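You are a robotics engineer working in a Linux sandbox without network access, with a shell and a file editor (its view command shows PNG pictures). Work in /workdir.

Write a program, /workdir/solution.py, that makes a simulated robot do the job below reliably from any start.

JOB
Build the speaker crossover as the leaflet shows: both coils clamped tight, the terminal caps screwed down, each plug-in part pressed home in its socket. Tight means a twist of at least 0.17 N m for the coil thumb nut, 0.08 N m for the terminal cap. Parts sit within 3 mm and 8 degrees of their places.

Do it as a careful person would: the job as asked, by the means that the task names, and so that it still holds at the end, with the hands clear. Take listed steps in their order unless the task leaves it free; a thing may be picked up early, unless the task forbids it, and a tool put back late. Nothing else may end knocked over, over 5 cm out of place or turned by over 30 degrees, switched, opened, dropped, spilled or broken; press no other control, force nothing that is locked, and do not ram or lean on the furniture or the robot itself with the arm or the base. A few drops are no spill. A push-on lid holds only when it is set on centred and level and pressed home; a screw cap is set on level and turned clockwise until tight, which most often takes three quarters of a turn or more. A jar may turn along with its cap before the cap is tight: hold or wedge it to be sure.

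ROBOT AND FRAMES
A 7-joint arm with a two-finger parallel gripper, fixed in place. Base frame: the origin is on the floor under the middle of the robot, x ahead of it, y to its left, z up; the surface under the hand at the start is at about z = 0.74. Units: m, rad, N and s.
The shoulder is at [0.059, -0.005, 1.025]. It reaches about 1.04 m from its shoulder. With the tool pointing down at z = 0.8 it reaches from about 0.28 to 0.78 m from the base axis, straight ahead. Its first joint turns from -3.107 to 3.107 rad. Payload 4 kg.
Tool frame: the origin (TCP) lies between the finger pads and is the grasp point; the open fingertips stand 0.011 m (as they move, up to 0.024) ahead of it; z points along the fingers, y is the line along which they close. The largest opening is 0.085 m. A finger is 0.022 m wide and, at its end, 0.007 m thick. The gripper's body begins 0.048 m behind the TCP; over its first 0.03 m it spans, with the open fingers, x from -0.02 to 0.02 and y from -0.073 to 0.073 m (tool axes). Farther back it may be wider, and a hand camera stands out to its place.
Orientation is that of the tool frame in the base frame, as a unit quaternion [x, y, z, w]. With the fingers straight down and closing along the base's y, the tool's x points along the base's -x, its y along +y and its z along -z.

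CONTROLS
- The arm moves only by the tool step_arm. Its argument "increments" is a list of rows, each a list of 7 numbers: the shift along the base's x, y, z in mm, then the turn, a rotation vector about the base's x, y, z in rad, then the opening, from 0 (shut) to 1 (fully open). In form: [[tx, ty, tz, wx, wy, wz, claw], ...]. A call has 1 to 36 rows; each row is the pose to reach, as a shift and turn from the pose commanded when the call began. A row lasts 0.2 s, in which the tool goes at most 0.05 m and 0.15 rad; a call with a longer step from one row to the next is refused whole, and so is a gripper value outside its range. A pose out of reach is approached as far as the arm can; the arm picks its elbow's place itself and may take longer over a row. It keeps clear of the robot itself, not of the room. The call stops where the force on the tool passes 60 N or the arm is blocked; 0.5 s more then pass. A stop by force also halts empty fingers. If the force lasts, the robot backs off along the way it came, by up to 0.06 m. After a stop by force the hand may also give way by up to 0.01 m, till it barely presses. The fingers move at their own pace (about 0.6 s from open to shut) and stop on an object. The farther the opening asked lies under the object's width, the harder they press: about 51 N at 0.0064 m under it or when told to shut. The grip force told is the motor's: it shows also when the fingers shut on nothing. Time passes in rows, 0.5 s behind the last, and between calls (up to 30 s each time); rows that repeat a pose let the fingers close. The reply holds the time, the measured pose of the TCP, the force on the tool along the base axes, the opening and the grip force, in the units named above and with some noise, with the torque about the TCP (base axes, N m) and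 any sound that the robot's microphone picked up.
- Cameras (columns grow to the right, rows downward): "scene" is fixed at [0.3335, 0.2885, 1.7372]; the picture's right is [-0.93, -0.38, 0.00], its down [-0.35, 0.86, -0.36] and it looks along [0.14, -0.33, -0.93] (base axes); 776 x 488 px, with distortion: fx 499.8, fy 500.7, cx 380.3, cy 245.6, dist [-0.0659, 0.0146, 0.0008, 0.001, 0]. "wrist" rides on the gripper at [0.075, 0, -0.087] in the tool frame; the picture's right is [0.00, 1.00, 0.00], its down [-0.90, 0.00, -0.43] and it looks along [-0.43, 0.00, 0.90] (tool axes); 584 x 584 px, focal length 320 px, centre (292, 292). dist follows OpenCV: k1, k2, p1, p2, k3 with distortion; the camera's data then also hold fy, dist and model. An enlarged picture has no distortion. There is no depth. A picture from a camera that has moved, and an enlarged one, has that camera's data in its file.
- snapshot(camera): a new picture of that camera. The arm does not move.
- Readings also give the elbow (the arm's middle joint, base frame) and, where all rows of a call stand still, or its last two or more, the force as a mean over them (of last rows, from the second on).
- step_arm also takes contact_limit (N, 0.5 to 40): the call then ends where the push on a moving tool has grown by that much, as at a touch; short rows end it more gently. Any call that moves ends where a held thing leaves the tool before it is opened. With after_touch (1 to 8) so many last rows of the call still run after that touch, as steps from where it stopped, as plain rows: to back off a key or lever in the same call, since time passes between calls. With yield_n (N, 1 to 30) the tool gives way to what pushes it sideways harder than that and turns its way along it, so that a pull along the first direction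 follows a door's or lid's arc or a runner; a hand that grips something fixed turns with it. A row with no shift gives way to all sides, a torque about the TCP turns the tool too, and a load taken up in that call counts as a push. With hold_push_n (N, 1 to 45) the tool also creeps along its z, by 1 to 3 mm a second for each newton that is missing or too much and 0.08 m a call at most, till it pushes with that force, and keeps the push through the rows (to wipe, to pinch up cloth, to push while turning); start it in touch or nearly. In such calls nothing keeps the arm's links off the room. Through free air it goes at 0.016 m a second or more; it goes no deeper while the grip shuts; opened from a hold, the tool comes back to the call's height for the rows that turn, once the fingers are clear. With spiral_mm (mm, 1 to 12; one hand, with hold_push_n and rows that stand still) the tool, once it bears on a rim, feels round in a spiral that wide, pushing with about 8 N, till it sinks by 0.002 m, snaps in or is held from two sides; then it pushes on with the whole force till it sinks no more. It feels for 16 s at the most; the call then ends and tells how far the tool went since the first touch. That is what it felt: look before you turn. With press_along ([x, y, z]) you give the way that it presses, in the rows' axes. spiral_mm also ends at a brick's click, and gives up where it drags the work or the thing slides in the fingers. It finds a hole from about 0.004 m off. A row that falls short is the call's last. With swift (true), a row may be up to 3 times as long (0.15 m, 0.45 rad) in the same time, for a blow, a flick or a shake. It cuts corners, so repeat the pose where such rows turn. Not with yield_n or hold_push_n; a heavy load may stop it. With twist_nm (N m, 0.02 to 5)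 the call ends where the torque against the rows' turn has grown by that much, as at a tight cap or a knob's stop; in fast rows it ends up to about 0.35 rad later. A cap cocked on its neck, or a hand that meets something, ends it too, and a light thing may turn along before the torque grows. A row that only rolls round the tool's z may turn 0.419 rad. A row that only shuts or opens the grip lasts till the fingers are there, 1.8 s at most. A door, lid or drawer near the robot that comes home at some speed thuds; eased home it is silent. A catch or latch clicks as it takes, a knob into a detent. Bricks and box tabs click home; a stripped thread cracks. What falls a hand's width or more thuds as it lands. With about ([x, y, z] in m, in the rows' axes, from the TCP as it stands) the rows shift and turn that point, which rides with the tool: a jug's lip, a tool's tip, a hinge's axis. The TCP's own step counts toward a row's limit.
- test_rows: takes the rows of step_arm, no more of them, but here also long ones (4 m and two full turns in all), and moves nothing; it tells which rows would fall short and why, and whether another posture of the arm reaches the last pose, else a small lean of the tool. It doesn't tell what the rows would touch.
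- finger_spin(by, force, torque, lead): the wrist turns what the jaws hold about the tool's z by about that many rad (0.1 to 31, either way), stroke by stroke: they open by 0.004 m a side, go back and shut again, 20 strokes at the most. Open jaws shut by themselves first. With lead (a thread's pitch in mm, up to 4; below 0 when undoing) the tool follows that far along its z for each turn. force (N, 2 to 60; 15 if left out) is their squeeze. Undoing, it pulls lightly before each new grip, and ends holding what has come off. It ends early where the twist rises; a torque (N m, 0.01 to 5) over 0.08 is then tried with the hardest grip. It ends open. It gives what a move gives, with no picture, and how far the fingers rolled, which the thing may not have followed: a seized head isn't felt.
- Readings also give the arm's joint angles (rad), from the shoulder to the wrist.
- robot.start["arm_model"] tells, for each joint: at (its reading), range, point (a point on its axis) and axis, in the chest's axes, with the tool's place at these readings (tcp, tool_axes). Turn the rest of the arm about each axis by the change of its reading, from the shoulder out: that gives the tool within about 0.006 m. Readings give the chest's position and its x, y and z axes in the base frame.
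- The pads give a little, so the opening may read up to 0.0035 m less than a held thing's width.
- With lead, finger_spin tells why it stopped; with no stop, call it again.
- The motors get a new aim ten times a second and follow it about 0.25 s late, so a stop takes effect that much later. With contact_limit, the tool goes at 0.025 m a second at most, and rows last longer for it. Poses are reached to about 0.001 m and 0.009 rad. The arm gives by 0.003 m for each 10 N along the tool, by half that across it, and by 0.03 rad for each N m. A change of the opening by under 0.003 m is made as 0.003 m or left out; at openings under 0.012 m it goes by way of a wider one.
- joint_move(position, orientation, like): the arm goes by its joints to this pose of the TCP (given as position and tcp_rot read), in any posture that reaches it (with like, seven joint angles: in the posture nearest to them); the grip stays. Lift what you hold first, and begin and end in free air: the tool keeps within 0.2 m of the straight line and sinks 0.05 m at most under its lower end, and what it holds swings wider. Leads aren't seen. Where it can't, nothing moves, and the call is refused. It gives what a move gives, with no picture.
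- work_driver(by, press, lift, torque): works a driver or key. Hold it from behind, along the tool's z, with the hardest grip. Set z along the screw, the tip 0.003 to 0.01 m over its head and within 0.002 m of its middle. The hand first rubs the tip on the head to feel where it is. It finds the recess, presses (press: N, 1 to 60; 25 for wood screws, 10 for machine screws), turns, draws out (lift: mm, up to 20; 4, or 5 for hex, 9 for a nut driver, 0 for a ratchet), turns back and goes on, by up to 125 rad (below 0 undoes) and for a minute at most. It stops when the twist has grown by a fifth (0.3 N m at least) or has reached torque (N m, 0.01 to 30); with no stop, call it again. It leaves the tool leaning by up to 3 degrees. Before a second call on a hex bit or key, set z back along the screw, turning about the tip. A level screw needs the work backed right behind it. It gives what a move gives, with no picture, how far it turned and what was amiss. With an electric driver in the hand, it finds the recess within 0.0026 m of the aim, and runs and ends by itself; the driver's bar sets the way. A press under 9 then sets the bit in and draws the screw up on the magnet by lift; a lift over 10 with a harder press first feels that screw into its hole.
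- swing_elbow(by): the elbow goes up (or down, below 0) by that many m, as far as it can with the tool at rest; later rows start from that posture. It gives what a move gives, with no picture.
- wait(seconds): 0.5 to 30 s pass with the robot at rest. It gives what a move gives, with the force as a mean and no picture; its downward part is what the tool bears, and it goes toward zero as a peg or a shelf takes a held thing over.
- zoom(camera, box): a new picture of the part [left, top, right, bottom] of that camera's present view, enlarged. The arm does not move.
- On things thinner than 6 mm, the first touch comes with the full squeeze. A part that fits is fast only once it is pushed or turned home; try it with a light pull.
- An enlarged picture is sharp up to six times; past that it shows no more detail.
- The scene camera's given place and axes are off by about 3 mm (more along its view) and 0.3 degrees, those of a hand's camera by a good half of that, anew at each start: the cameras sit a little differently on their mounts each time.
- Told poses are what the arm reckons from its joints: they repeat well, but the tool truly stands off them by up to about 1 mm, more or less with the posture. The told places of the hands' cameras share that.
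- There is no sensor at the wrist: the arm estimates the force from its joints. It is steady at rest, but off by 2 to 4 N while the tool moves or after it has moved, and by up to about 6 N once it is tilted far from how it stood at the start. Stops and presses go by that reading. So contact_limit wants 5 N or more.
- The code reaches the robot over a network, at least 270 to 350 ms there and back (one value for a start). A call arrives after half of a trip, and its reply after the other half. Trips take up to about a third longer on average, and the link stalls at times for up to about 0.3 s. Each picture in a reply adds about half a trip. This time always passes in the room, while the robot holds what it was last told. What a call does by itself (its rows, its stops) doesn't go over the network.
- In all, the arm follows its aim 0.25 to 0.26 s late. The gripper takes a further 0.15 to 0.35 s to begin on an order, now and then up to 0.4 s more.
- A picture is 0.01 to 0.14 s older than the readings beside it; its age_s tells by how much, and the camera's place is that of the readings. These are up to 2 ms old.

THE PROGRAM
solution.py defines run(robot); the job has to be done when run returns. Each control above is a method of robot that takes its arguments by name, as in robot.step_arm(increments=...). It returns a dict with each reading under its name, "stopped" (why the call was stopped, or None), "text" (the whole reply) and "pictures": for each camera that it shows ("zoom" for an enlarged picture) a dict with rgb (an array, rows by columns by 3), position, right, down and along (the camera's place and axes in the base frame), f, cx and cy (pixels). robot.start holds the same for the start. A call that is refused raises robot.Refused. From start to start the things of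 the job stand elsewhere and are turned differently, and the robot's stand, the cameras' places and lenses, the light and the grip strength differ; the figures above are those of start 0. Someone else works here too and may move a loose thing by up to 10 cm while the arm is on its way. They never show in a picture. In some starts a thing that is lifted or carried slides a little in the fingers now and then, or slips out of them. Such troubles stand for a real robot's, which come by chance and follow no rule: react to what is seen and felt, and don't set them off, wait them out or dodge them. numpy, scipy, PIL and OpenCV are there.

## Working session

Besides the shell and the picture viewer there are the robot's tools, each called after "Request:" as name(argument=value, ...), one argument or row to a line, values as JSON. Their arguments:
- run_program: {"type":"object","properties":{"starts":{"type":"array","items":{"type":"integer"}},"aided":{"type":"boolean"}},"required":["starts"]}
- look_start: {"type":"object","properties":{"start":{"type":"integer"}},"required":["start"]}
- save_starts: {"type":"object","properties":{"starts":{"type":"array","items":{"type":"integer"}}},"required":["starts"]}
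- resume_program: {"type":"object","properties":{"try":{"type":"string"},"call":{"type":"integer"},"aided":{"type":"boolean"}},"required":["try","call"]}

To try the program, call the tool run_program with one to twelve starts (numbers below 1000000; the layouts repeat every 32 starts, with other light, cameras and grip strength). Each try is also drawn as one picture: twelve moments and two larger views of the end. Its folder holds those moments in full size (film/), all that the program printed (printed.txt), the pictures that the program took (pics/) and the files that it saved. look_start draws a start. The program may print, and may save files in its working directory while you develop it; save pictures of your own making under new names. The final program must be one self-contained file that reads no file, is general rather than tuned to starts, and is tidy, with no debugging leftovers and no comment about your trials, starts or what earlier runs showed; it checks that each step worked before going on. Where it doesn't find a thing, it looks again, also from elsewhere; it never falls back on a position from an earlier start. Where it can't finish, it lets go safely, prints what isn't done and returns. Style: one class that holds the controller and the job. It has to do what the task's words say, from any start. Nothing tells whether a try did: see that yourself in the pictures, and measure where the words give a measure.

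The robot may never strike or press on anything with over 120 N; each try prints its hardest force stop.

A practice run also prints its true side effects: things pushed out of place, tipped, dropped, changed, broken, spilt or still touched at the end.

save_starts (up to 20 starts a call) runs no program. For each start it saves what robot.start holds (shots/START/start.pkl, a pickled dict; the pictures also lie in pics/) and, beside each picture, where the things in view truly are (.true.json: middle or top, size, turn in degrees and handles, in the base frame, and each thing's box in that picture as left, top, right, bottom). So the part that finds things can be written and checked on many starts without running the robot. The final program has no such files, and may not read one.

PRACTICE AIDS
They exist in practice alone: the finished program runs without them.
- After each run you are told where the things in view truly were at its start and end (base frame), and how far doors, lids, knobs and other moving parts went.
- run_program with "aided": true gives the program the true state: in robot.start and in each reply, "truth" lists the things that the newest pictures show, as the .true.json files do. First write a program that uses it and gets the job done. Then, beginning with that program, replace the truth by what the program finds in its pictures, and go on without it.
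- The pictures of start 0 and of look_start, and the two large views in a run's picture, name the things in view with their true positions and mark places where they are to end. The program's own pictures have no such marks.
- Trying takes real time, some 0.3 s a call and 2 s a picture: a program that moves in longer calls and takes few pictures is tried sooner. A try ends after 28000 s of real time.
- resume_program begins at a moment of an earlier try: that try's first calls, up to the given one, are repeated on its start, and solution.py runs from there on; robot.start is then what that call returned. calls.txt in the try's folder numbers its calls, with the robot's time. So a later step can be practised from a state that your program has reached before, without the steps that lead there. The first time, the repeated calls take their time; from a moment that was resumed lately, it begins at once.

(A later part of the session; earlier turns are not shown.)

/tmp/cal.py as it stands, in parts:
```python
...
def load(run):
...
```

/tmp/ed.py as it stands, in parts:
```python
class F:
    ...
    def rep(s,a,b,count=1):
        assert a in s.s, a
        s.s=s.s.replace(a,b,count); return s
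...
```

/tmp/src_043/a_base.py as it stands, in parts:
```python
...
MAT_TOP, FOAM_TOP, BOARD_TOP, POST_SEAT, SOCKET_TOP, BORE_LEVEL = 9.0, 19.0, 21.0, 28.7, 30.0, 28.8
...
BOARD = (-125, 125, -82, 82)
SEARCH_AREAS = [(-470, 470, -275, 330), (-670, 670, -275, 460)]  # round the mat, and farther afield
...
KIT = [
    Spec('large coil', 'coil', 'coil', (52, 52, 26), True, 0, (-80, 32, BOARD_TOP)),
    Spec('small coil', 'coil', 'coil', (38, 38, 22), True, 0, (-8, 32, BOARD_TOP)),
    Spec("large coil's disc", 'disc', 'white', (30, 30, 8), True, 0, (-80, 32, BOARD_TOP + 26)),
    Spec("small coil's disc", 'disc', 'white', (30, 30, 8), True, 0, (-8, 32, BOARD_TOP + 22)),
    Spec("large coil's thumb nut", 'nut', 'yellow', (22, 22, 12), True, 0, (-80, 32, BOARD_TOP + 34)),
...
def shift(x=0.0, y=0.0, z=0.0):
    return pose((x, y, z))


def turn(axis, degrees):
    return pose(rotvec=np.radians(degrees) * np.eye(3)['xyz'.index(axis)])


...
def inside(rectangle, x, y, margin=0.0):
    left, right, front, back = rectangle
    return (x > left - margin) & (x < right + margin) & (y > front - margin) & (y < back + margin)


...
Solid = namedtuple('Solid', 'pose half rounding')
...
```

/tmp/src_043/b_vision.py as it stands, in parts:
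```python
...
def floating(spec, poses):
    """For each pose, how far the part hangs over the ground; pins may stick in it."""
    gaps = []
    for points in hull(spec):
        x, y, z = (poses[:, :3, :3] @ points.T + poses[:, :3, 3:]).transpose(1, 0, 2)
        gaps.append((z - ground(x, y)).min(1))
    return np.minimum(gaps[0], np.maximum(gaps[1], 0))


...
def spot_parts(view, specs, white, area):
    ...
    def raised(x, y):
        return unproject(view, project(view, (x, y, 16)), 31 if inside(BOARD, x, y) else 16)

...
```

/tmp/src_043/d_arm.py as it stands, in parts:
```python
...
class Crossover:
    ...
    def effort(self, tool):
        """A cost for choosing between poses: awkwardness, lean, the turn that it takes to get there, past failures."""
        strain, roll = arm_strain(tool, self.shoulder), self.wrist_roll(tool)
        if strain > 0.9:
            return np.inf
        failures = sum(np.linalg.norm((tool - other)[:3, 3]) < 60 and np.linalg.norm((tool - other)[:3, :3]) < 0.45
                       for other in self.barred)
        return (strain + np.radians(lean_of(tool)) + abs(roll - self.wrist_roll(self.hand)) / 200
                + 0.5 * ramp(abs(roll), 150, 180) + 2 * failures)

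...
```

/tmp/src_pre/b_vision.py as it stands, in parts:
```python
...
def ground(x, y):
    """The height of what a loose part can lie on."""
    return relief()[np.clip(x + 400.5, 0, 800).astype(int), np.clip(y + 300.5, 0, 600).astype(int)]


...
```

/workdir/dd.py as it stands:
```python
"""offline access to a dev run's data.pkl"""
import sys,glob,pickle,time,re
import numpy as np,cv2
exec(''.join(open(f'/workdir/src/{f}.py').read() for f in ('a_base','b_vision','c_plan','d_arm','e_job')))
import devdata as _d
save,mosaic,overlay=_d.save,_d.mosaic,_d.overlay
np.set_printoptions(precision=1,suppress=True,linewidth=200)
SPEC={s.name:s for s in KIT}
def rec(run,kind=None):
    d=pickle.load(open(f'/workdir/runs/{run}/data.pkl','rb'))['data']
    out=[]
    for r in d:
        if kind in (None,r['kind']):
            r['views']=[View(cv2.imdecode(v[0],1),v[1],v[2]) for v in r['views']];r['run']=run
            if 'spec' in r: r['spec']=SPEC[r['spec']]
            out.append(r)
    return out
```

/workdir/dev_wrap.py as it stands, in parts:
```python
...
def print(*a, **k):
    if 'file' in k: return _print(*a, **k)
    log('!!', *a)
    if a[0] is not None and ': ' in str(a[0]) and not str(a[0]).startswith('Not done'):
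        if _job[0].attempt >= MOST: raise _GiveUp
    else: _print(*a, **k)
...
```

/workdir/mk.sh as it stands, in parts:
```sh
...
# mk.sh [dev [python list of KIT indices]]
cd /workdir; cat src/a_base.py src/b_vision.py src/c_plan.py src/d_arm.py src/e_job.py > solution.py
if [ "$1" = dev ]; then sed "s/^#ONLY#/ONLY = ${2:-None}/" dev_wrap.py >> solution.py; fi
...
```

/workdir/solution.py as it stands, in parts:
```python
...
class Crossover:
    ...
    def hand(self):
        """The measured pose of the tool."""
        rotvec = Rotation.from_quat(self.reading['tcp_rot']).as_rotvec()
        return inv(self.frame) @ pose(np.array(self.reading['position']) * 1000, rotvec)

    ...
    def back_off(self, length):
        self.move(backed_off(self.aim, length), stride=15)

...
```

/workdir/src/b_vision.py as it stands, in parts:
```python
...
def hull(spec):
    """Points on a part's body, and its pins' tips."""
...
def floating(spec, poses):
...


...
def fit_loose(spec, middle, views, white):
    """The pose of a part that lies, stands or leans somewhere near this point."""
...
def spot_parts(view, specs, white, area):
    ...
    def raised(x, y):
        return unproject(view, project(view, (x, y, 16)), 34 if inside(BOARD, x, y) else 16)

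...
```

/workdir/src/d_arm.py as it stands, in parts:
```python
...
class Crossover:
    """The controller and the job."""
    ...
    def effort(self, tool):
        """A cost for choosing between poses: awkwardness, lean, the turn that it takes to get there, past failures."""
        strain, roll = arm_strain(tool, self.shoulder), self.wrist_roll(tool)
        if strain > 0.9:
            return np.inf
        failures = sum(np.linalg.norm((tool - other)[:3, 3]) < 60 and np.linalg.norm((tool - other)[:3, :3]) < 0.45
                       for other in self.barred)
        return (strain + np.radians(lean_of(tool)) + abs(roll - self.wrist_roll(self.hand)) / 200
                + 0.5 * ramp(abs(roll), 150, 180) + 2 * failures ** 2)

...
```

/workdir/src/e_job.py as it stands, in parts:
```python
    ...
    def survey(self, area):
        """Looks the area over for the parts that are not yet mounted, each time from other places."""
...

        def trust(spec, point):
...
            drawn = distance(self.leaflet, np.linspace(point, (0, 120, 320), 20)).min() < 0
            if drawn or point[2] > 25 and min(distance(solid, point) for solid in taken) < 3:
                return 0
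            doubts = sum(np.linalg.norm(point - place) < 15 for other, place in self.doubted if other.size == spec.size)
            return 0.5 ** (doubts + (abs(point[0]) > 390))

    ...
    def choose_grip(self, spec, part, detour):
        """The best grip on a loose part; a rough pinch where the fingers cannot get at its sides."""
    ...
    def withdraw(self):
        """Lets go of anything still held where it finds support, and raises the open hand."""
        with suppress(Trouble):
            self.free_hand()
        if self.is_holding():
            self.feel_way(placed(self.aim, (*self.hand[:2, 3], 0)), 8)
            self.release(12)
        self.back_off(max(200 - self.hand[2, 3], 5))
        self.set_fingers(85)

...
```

View /tmp/v196.png

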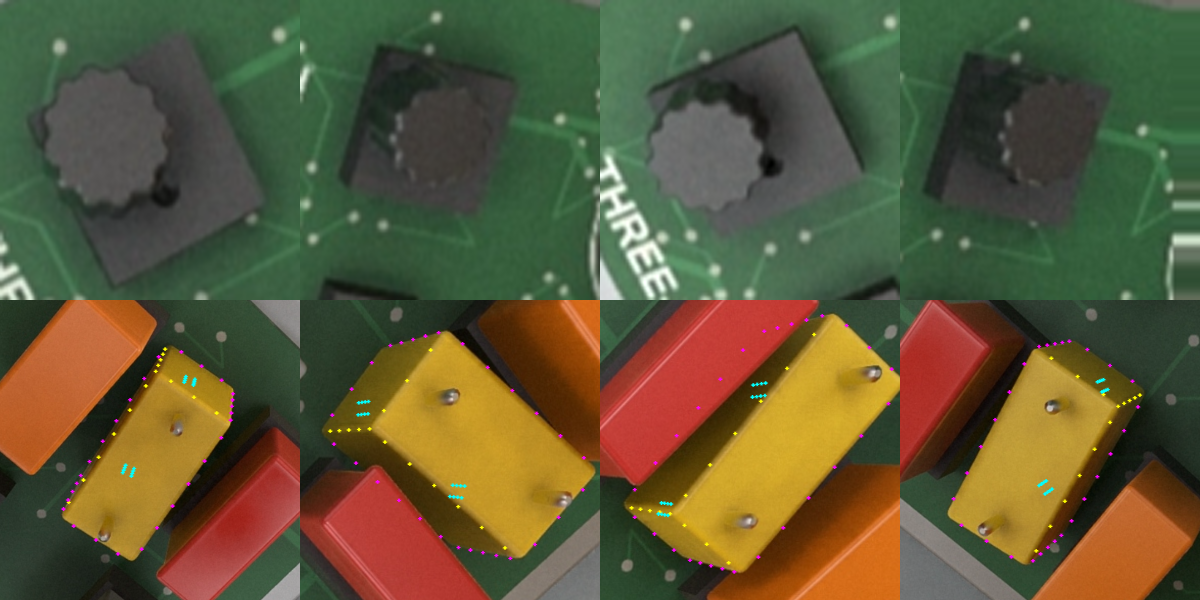

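```bash
cd /workdir && cp -r src /tmp/src_043 && cat > /tmp/e3.py <<'EOF'
import sys; sys.path.insert(0,'/tmp')
from ed import F
with F('src/b_vision.py') as f:
    f.rep('''    """For each pose, how far the part hangs over the ground; pins may stick in it."""
    gaps = []
    for points in hull(spec):
        x, y, z = (poses[:, :3, :3] @ points.T + poses[:, :3, 3:]).transpose(1, 0, 2)
        gaps.append((z - ground(x, y)).min(1))
    return np.minimum(gaps[0], np.maximum(gaps[1], 0))
''','''    """For each pose, how far the part hangs over the ground; its pins may stick in the foam or a socket."""
    x, y, z = (poses[:, :3, :3] @ np.vstack(hull(spec)).T + poses[:, :3, 3:]).transpose(1, 0, 2)
    levels = ground(x, y)
    body, pins = np.split(z - levels, [-2], 1)
    stuck = (pins < 0) & np.isin(levels[:, -2:], (FOAM_TOP, SOCKET_TOP))
    return np.minimum(body.min(1), np.where(stuck, 0, pins).min(1))
''')
    f.rep("31 if inside(BOARD, x, y) else 16)","34 if inside(BOARD, x, y) else 16)")
with F('src/e_job.py') as f:
    f.rep('''        def trust(spec, point):
''','''        def trust(spec, point):
            if spec.colour in ('black', 'grey', 'coil') and self.attempt < 2:
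                point = np.minimum(point, (np.inf, np.inf, SOCKET_TOP))  # rather a socket than a dark part on one
''')
with F('src/d_arm.py') as f:
    f.rep("+ 2 * failures)","+ 2 * failures ** 2)")
EOF
python3 /tmp/e3.py && ./mk.sh && nproc && cat > /tmp/reg.py <<'EOF'
import os; os.environ['OMP_NUM_THREADS']=os.environ['OPENBLAS_NUM_THREADS']='1'
import sys; sys.path.insert(0,'/workdir')
from dd import *
from multiprocessing import Pool
cv2.setNumThreads(1)
def job(run):
    out=[]
    for r in rec(run,'loose'):
        s=r['spec'];T=fit_loose(s,r['middle'],r['views'],r['white']);t=r['truth']
        d=np.linalg.norm((T-r['T'])[:3,3]);a=np.degrees(np.arccos(np.clip(T[:3,2]@r['T'][:3,2],-1,1)))
        out.append(f"{run} #{r['n']} {s.name} d{d:.1f} a{a:.0f} tilt old {np.degrees(np.arccos(np.clip(r['T'][2,2],-1,1))):.0f} new {np.degrees(np.arccos(np.clip(T[2,2],-1,1))):.0f} true {t and t['tilt']}" if d>1.5 or a>10 else None)
    return out
runs=[os.path.basename(p) for p in sorted(glob.glob('runs/043_*')+glob.glob('runs/036_*'))]
with Pool(2) as p: res=sum(p.map(job,runs),[])
print(len(res)); [print(x) for x in res if x]
EOF
time python3 /tmp/reg.py
```

```text
1695 solution.py
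2
637
036_start104 #172 small coil's disc d1.6 a0 tilt old 61 new 61 true 0
036_start99 #321 white resistor d16.7 a37 tilt old 13 new 25 true 90
043_start203 #1030 film capacitor d0.1 a180 tilt old 0 new 180 true 180
043_start203 #1040 film capacitor d0.1 a180 tilt old 0 new 179 true 180
043_start203 #1050 film capacitor d0.0 a180 tilt old 0 new 180 true 180
043_start203 #1060 film capacitor d0.1 a180 tilt old 0 new 180 true 180
043_start203 #1070 film capacitor d0.0 a180 tilt old 1 new 179 true 180
043_start203 #1080 film capacitor d0.0 a180 tilt old 1 new 179 true 180
043_start203 #1090 film capacitor d0.0 a180 tilt old 0 new 180 true 180
043_start203 #1100 film capacitor d0.0 a180 tilt old 0 new 180 true 180
043_start203 #1110 film capacitor d0.0 a180 tilt old 0 new 180 true 180
043_start203 #1117 film capacitor d0.1 a180 tilt old 0 new 180 true 180
043_start203 #1124 film capacitor d0.1 a180 tilt old 0 new 179 true 180
043_start203 #1131 film capacitor d0.0 a180 tilt old 0 new 180 true 180
043_start203 #1138 film capacitor d0.1 a179 tilt old 0 new 179 true 180
043_start203 #1145 film capacitor d0.1 a180 tilt old 0 new 180 true 180
043_start203 #1152 film capacitor d0.0 a180 tilt old 0 new 180 true 180
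043_start203 #1159 film capacitor d0.0 a180 tilt old 1 new 179 true 180
043_start203 #1166 film capacitor d0.0 a180 tilt old 0 new 179 true 180
043_start203 #1173 film capacitor d0.0 a180 tilt old 0 new 179 true 180
043_start203 #1180 film capacitor d0.1 a180 tilt old 1 new 179 true 180
043_start203 #1187 film capacitor d0.0 a180 tilt old 0 new 180 true 180
043_start203 #1194 film capacitor d0.1 a180 tilt old 0 new 180 true 180
043_start203 #1201 film capacitor d0.0 a180 tilt old 0 new 180 true 180
043_start203 #1208 film capacitor d0.1 a179 tilt old 0 new 179 true 180
043_start203 #1215 film capacitor d0.1 a180 tilt old 0 new 179 true 180
043_start203 #1222 film capacitor d0.1 a180 tilt old 0 new 180 true 180
043_start203 #1229 film capacitor d0.1 a180 tilt old 1 new 179 true 180
043_start203 #1236 film capacitor d0.0 a180 tilt old 0 new 180 true 180
043_start203 #1243 film capacitor d0.1 a180 tilt old 0 new 180 true 180
043_start203 #1250 film capacitor d0.0 a180 tilt old 1 new 179 true 180
043_start203 #1284 film capacitor d0.1 a179 tilt old 1 new 179 true 180
043_start203 #1294 film capacitor d0.0 a180 tilt old 0 new 180 true 180
043_start203 #1304 film capacitor d0.1 a180 tilt old 0 new 180 true 180
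043_start203 #1314 film capacitor d0.0 a180 tilt old 0 new 179 true 180
043_start203 #1324 film capacitor d0.1 a180 tilt old 0 new 180 true 180
043_start203 #1334 film capacitor d0.1 a180 tilt old 0 new 180 true 180
043_start203 #1344 film capacitor d0.0 a180 tilt old 0 new 180 true 180
043_start203 #1354 film capacitor d0.0 a180 tilt old 0 new 180 true 180
043_start203 #1364 film capacitor d0.0 a180 tilt old 0 new 180 true 180
043_start203 #1374 film capacitor d0.2 a180 tilt old 0 new 179 true 180
043_start203 #1381 film capacitor d0.1 a180 tilt old 1 new 179 true 180
043_start203 #1388 film capacitor d0.1 a180 tilt old 0 new 180 true 180
043_start203 #1395 film capacitor d0.0 a180 tilt old 0 new 180 true 180
043_start203 #1402 film capacitor d0.0 a180 tilt old 1 new 179 true 180
043_start203 #1409 film capacitor d0.1 a180 tilt old 0 new 180 true 180
043_start203 #1416 film capacitor d0.1 a180 tilt old 0 new 179 true 180
043_start203 #1423 film capacitor d0.0 a180 tilt old 1 new 179 true 180
043_start203 #1430 film capacitor d0.1 a180 tilt old 0 new 180 true 180
043_start203 #1437 film capacitor d0.1 a180 tilt old 0 new 180 true 180
043_start203 #1444 film capacitor d0.1 a179 tilt old 1 new 179 true 180
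043_start203 #1478 film capacitor d0.0 a179 tilt old 1 new 179 true 180
043_start203 #1488 film capacitor d0.1 a180 tilt old 0 new 179 true 180
043_start203 #1498 film capacitor d0.0 a180 tilt old 0 new 180 true 180
043_start203 #1508 film capacitor d0.1 a180 tilt old 0 new 180 true 180
043_start203 #1518 film capacitor d0.0 a180 tilt old 0 new 179 true 180
043_start203 #1528 film capacitor d0.1 a179 tilt old 1 new 179 true 180
043_start203 #1538 film capacitor d0.0 a180 tilt old 1 new 179 true 180
043_start203 #1548 film capacitor d0.1 a180 tilt old 0 new 180 true 180
043_start203 #1558 film capacitor d0.1 a180 tilt old 1 new 179 true 180
043_start203 #1568 film capacitor d0.1 a180 tilt old 0 new 180 true 180
043_start203 #1575 film capacitor d0.1 a180 tilt old 0 new 179 true 180
043_start203 #1582 film capacitor d0.1 a180 tilt old 0 new 180 true 180
043_start203 #1589 film capacitor d0.1 a180 tilt old 1 new 179 true 180
043_start203 #1596 film capacitor d0.1 a180 tilt old 1 new 179 true 180
043_start203 #1603 film capacitor d0.2 a180 tilt old 0 new 179 true 180
043_start203 #1610 film capacitor d0.0 a180 tilt old 0 new 180 true 180
043_start203 #1617 film capacitor d0.0 a180 tilt old 1 new 179 true 180
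043_start203 #1624 film capacitor d0.0 a180 tilt old 0 new 179 true 180
043_start203 #1631 film capacitor d0.0 a180 tilt old 0 new 180 true 180
043_start203 #1638 film capacitor d0.0 a180 tilt old 0 new 179 true 180
043_start203 #1672 film capacitor d0.0 a180 tilt old 1 new 179 true 180
043_start203 #1682 film capacitor d0.1 a180 tilt old 0 new 180 true 180
043_start203 #1692 film capacitor d0.0 a180 tilt old 1 new 179 true 180
043_start203 #1702 film capacitor d0.1 a180 tilt old 0 new 180 true 180
043_start203 #1712 film capacitor d0.0 a180 tilt old 0 new 180 true 180
043_start203 #1722 film capacitor d0.0 a180 tilt old 0 new 179 true 180
043_start203 #1732 film capacitor d0.1 a180 tilt old 1 new 179 true 180
043_start203 #1742 film capacitor d0.0 a180 tilt old 0 new 180 true 180
043_start203 #1752 film capacitor d0.1 a180 tilt old 1 new 180 true 180
043_start203 #1762 film capacitor d0.1 a180 tilt old 1 new 180 true 180
043_start203 #1769 film capacitor d0.1 a180 tilt old 0 new 179 true 180
043_start203 #1776 film capacitor d0.0 a180 tilt old 0 new 180 true 180
043_start203 #1783 film capacitor d0.1 a180 tilt old 0 new 180 true 180
043_start203 #1790 film capacitor d0.1 a180 tilt old 1 new 179 true 180
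043_start203 #1797 film capacitor d0.1 a180 tilt old 0 new 180 true 180
043_start203 #1804 film capacitor d0.2 a180 tilt old 0 new 180 true 180
043_start203 #1811 film capacitor d0.1 a180 tilt old 1 new 179 true 180
043_start203 #1818 film capacitor d0.1 a180 tilt old 1 new 180 true 180
043_start203 #1825 film capacitor d0.0 a180 tilt old 0 new 180 true 180
043_start203 #1832 film capacitor d0.1 a179 tilt old 1 new 179 true 180
043_start203 #1866 film capacitor d0.1 a180 tilt old 1 new 179 true 180
043_start203 #1876 film capacitor d0.1 a180 tilt old 0 new 180 true 180
043_start203 #1886 film capacitor d0.1 a180 tilt old 0 new 179 true 180
043_start203 #1896 film capacitor d0.1 a180 tilt old 1 new 179 true 180
043_start203 #1906 film capacitor d0.1 a180 tilt old 0 new 179 true 180
043_start203 #1916 film capacitor d0.0 a180 tilt old 1 new 179 true 180
043_start203 #1926 film capacitor d0.1 a180 tilt old 0 new 179 true 180
043_start203 #1936 film capacitor d0.0 a180 tilt old 0 new 180 true 180
043_start203 #1946 film capacitor d0.0 a180 tilt old 0 new 179 true 180
043_start203 #1956 film capacitor d0.0 a180 tilt old 0 new 180 true 180
043_start203 #1963 film capacitor d0.1 a180 tilt old 0 new 180 true 180
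043_start203 #1970 film capacitor d0.1 a180 tilt old 0 new 180 true 180
043_start203 #1977 film capacitor d0.1 a180 tilt old 0 new 179 true 180
043_start203 #1984 film capacitor d0.0 a180 tilt old 1 new 179 true 180
043_start203 #1991 film capacitor d0.0 a180 tilt old 0 new 179 true 180
043_start203 #1998 film capacitor d0.0 a180 tilt old 0 new 180 true 180
043_start203 #2005 film capacitor d0.0 a180 tilt old 1 new 179 true 180
043_start203 #2012 film capacitor d0.0 a180 tilt old 0 new 180 true 180
043_start203 #2019 film capacitor d0.1 a180 tilt old 0 new 180 true 180
043_start203 #2026 film capacitor d0.1 a180 tilt old 1 new 179 true 180
043_start203 #2060 film capacitor d0.0 a180 tilt old 0 new 179 true 180
043_start203 #2070 film capacitor d0.1 a180 tilt old 0 new 179 true 180
043_start203 #2080 film capacitor d0.0 a180 tilt old 1 new 180 true 180
043_start203 #2090 film capacitor d0.1 a180 tilt old 0 new 180 true 180
043_start203 #2100 film capacitor d0.0 a180 tilt old 0 new 180 true 180
043_start203 #2110 film capacitor d0.0 a180 tilt old 0 new 180 true 180
043_start203 #2120 film capacitor d0.0 a180 tilt old 0 new 179 true 180
043_start203 #2130 film capacitor d0.0 a180 tilt old 0 new 180 true 180
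043_start203 #2140 film capacitor d0.2 a180 tilt old 1 new 179 true 180
043_start203 #2150 film capacitor d0.0 a180 tilt old 0 new 179 true 180
043_start203 #2157 film capacitor d0.0 a180 tilt old 0 new 180 true 180
043_start203 #2164 film capacitor d0.1 a180 tilt old 1 new 180 true 180
043_start203 #2171 film capacitor d0.0 a180 tilt old 0 new 180 true 180
043_start203 #2178 film capacitor d0.0 a180 tilt old 0 new 179 true 180
043_start203 #2185 film capacitor d0.1 a180 tilt old 0 new 180 true 180
043_start203 #2192 film capacitor d0.1 a180 tilt old 0 new 179 true 180
043_start203 #2199 film capacitor d0.1 a180 tilt old 0 new 179 true 180
043_start203 #2206 film capacitor d0.0 a180 tilt old 0 new 180 true 180
043_start203 #2213 film capacitor d0.0 a180 tilt old 0 new 180 true 180
043_start203 #2220 film capacitor d0.1 a180 tilt old 1 new 179 true 180
043_start203 #2254 film capacitor d0.2 a179 tilt old 1 new 179 true 180
043_start203 #2264 film capacitor d0.1 a180 tilt old 0 new 180 true 180
043_start203 #2274 film capacitor d0.1 a180 tilt old 1 new 179 true 180
043_start203 #2284 film capacitor d0.0 a180 tilt old 0 new 180 true 180
043_start203 #2294 film capacitor d0.0 a180 tilt old 0 new 180 true 180
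043_start203 #2304 film capacitor d0.1 a180 tilt old 1 new 179 true 180
043_start203 #2314 film capacitor d0.0 a180 tilt old 0 new 179 true 180
043_start203 #2324 film capacitor d0.1 a180 tilt old 0 new 180 true 180
043_start203 #2334 film capacitor d0.1 a180 tilt old 1 new 179 true 180
043_start203 #2344 film capacitor d0.0 a180 tilt old 0 new 179 true 180
043_start203 #2351 film capacitor d0.0 a180 tilt old 0 new 179 true 180
043_start203 #2358 film capacitor d0.1 a180 tilt old 0 new 180 true 180
043_start203 #2365 film capacitor d0.0 a180 tilt old 1 new 179 true 180
043_start203 #2372 film capacitor d0.0 a180 tilt old 0 new 180 true 180
043_start203 #2379 film capacitor d0.0 a180 tilt old 0 new 180 true 180
043_start203 #2386 film capacitor d0.1 a180 tilt old 0 new 180 true 180
043_start203 #2393 film capacitor d0.1 a180 tilt old 1 new 179 true 180
043_start203 #2400 film capacitor d0.1 a180 tilt old 0 new 179 true 180
043_start203 #2407 film capacitor d0.0 a180 tilt old 0 new 180 true 180
043_start203 #2414 film capacitor d0.1 a180 tilt old 0 new 180 true 180
043_start203 #2448 film capacitor d0.0 a180 tilt old 0 new 180 true 180
043_start203 #2458 film capacitor d0.1 a180 tilt old 1 new 179 true 180
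043_start203 #2468 film capacitor d0.1 a180 tilt old 1 new 179 true 180
043_start203 #2478 film capacitor d0.0 a180 tilt old 0 new 180 true 180
043_start203 #2488 film capacitor d0.1 a180 tilt old 0 new 180 true 180
043_start203 #2498 film capacitor d0.1 a180 tilt old 0 new 180 true 180
043_start203 #2508 film capacitor d0.0 a180 tilt old 0 new 180 true 180
043_start203 #2518 film capacitor d0.0 a180 tilt old 0 new 180 true 180
043_start203 #2528 film capacitor d0.1 a180 tilt old 0 new 180 true 180
043_start203 #2538 film capacitor d0.2 a180 tilt old 0 new 179 true 180
043_start203 #2545 film capacitor d0.0 a180 tilt old 1 new 179 true 180
043_start203 #2552 film capacitor d0.1 a179 tilt old 0 new 179 true 180
043_start203 #2559 film capacitor d0.0 a180 tilt old 0 new 180 true 180
043_start203 #2566 film capacitor d0.1 a179 tilt old 1 new 179 true 180
043_start203 #2573 film capacitor d0.1 a180 tilt old 1 new 180 true 180
043_start203 #2580 film capacitor d0.1 a180 tilt old 1 new 180 true 180
043_start203 #2587 film capacitor d0.0 a180 tilt old 1 new 179 true 180
043_start203 #2594 film capacitor d0.1 a180 tilt old 0 new 179 true 180
043_start203 #2601 film capacitor d0.1 a180 tilt old 0 new 180 true 180
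043_start203 #2608 film capacitor d0.1 a180 tilt old 1 new 179 true 180
043_start203 #2642 film capacitor d0.2 a179 tilt old 0 new 179 true 180
043_start203 #2652 film capacitor d0.1 a180 tilt old 0 new 180 true 180
043_start203 #2662 film capacitor d0.0 a180 tilt old 0 new 180 true 180
043_start203 #2672 film capacitor d0.1 a180 tilt old 0 new 179 true 180
043_start203 #2682 film capacitor d0.0 a180 tilt old 0 new 180 true 180
043_start203 #2692 film capacitor d0.0 a180 tilt old 0 new 180 true 180
043_start203 #2702 film capacitor d0.0 a180 tilt old 1 new 179 true 180
043_start203 #2712 film capacitor d0.0 a180 tilt old 0 new 180 true 180
043_start203 #2722 film capacitor d0.1 a180 tilt old 0 new 180 true 180
043_start203 #2732 film capacitor d0.0 a180 tilt old 0 new 179 true 180
043_start205 #729 film capacitor d0.1 a180 tilt old 1 new 179 true 180
real	2m7.036s
user	3m19.813s
sys	0m4.726s
```

```bash
cd /workdir && cat > /tmp/reg2.py <<'EOF'
import os; os.environ['OMP_NUM_THREADS']=os.environ['OPENBLAS_NUM_THREADS']='1'
import sys; sys.path.insert(0,'/workdir')
from dd import *
from multiprocessing import Pool
cv2.setNumThreads(1)
def fake(run):
    j=Crossover.__new__(Crossover); j.frame=pickle.load(open(f'runs/{run}/data.pkl','rb'))['frame']
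    j.leaflet=Solid(shift(0, 160, 0) @ turn('x', -15) @ shift(0, 50, 135), (280, 50, 135), 0)
    j.white=None;j.loose={};j.mounted=[];j.surveys=0;j.attempt=0;j.doubted=[];j.barred=[];j.lag=np.eye(4)
    j.reading=dict(tcp_rot=[0,1,0,0],position=[.5,0,.95]); j.view_of=lambda v:v
    return j
def job(run):
    j=fake(run);out=[]
    lines=[l for l in open(f'runs/{run}/log.txt') if '  found' in l]
    for r,l in list(zip(rec(run,'survey'),lines))[:6]:
        wanted=set(r['parts'])|set(eval(l.split('missing')[1]))
        j.mounted=[s for s in KIT if s.name not in wanted]
        for j.attempt in (0,2):
            vs=list(r['views'])
            def look(*a):
                if not vs: raise Trouble
                return vs.pop(0)
            j.look=look; j.survey(SEARCH_AREAS[len(vs)>12])
            diff=[]
            for n in wanted:
                a,b=r['parts'].get(n),j.loose.get(SPEC[n])
                same=[p for m,p in r['parts'].items() if (SPEC[m].size,SPEC[m].colour)==(SPEC[n].size,SPEC[n].colour)]
                if (a is None)!=(b is None) or b is not None and min(np.linalg.norm((p-b)[:3,3]) for p in same)>6:
                    diff.append(f"{n}: {None if a is None else a[:3,3]} -> {None if b is None else b[:3,3]}")
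            out.append(f"{run} #{r['n']} att{j.attempt} "+'; '.join(diff) if diff else None)
    return out
if __name__=='__main__':
    j=fake('043_start203'); r=[r for r in rec('043_start203','loose') if r['n']==1030][0]
    j.mounted=KIT[:12]; T=fit_loose(r['spec'],r['middle'],r['views'],r['white']); j.loose={r['spec']:T}
    try: g=j.choose_grip(r['spec'],T,4); print(g)
    except Trouble as e: print(e)
    runs=[os.path.basename(p) for p in sorted(glob.glob('runs/043_*'))]
    with Pool(2) as p: res=sum(p.map(job,runs,1),[])
    print(len(res)); [print(x) for x in res if x]
EOF
time python3 /tmp/reg2.py
```

```text
Grip(tool=array([[  0.1,  -1. ,   0. ,  88.1],
       [ -1. ,  -0.1,  -0.1, -35.2],
       [  0.1,  -0. ,  -1. ,  63.8],
       [  0. ,   0. ,   0. ,   1. ]]), opening=37, width=31, direct=False)
86
043_start192 #463 att2 white resistor: None -> [ 186.8 -215.7   13.8]; grey resistor: [ 186.6 -215.8   13. ] -> [ 89.7 -14.6  42.1]
043_start194 #48 att2 black terminal cap: [ 261.9 -105.2   18.1] -> [-46.3 -39.4  38.2]
043_start196 #576 att2 black terminal cap: None -> [-44.7 -41.   39.6]
043_start196 #648 att2 black terminal cap: None -> [-47.5 -44.1  38.5]
043_start196 #685 att2 black terminal cap: None -> [-45.9 -39.3  38.2]
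043_start198 #726 att0 fuse: None -> [ 21.4 -35.9  33.1]
043_start198 #726 att2 fuse: None -> [ 21.4 -35.9  33.1]
043_start198 #798 att0 fuse: None -> [ 22.  -35.8  33. ]
043_start198 #798 att2 fuse: None -> [ 22.  -35.8  33. ]
043_start200 #260 att2 black terminal cap: [ -99.9 -244.7    9.5] -> [-44.6 -37.9  38.5]
043_start203 #48 att2 black terminal cap: [-130.3 -213.7   18.1] -> [-46.3 -39.6  38.2]
043_start203 #325 att2 black terminal cap: None -> [-47.5 -38.2  37.9]
043_start209 #48 att2 black terminal cap: [ 278.  -194.1   18.1] -> [-46.4 -39.6  38.2]
043_start209 #425 att2 black terminal cap: [138.2  13.3  17.6] -> [-40.7 -40.6  38.7]
real	6m19.991s
user	12m4.014s
sys	0m1.619s
```

```bash
cd /workdir && cat > /tmp/e4.py <<'EOF'
import sys; sys.path.insert(0,'/tmp')
from ed import F
with F('src/e_job.py') as f:
    f.rep('''            if spec.colour in ('black', 'grey', 'coil') and self.attempt < 2:
''','''            if spec.colour in ('black', 'grey', 'coil'):
''')
    f.rep("self.back_off(max(200 - self.hand[2, 3], 5))","self.back_off(max(280 - self.hand[2, 3], 5))")
EOF
python3 /tmp/e4.py && ./mk.sh && awk 'length>120' solution.py | wc -l; python3 -m pyflakes solution.py 2>/dev/null
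md5sum solution.py; cp solution.py /tmp/solution_044.py
```

```text
1695 solution.py
0
2148ed4ee95b22fae7d952aa521851ef  solution.py
```

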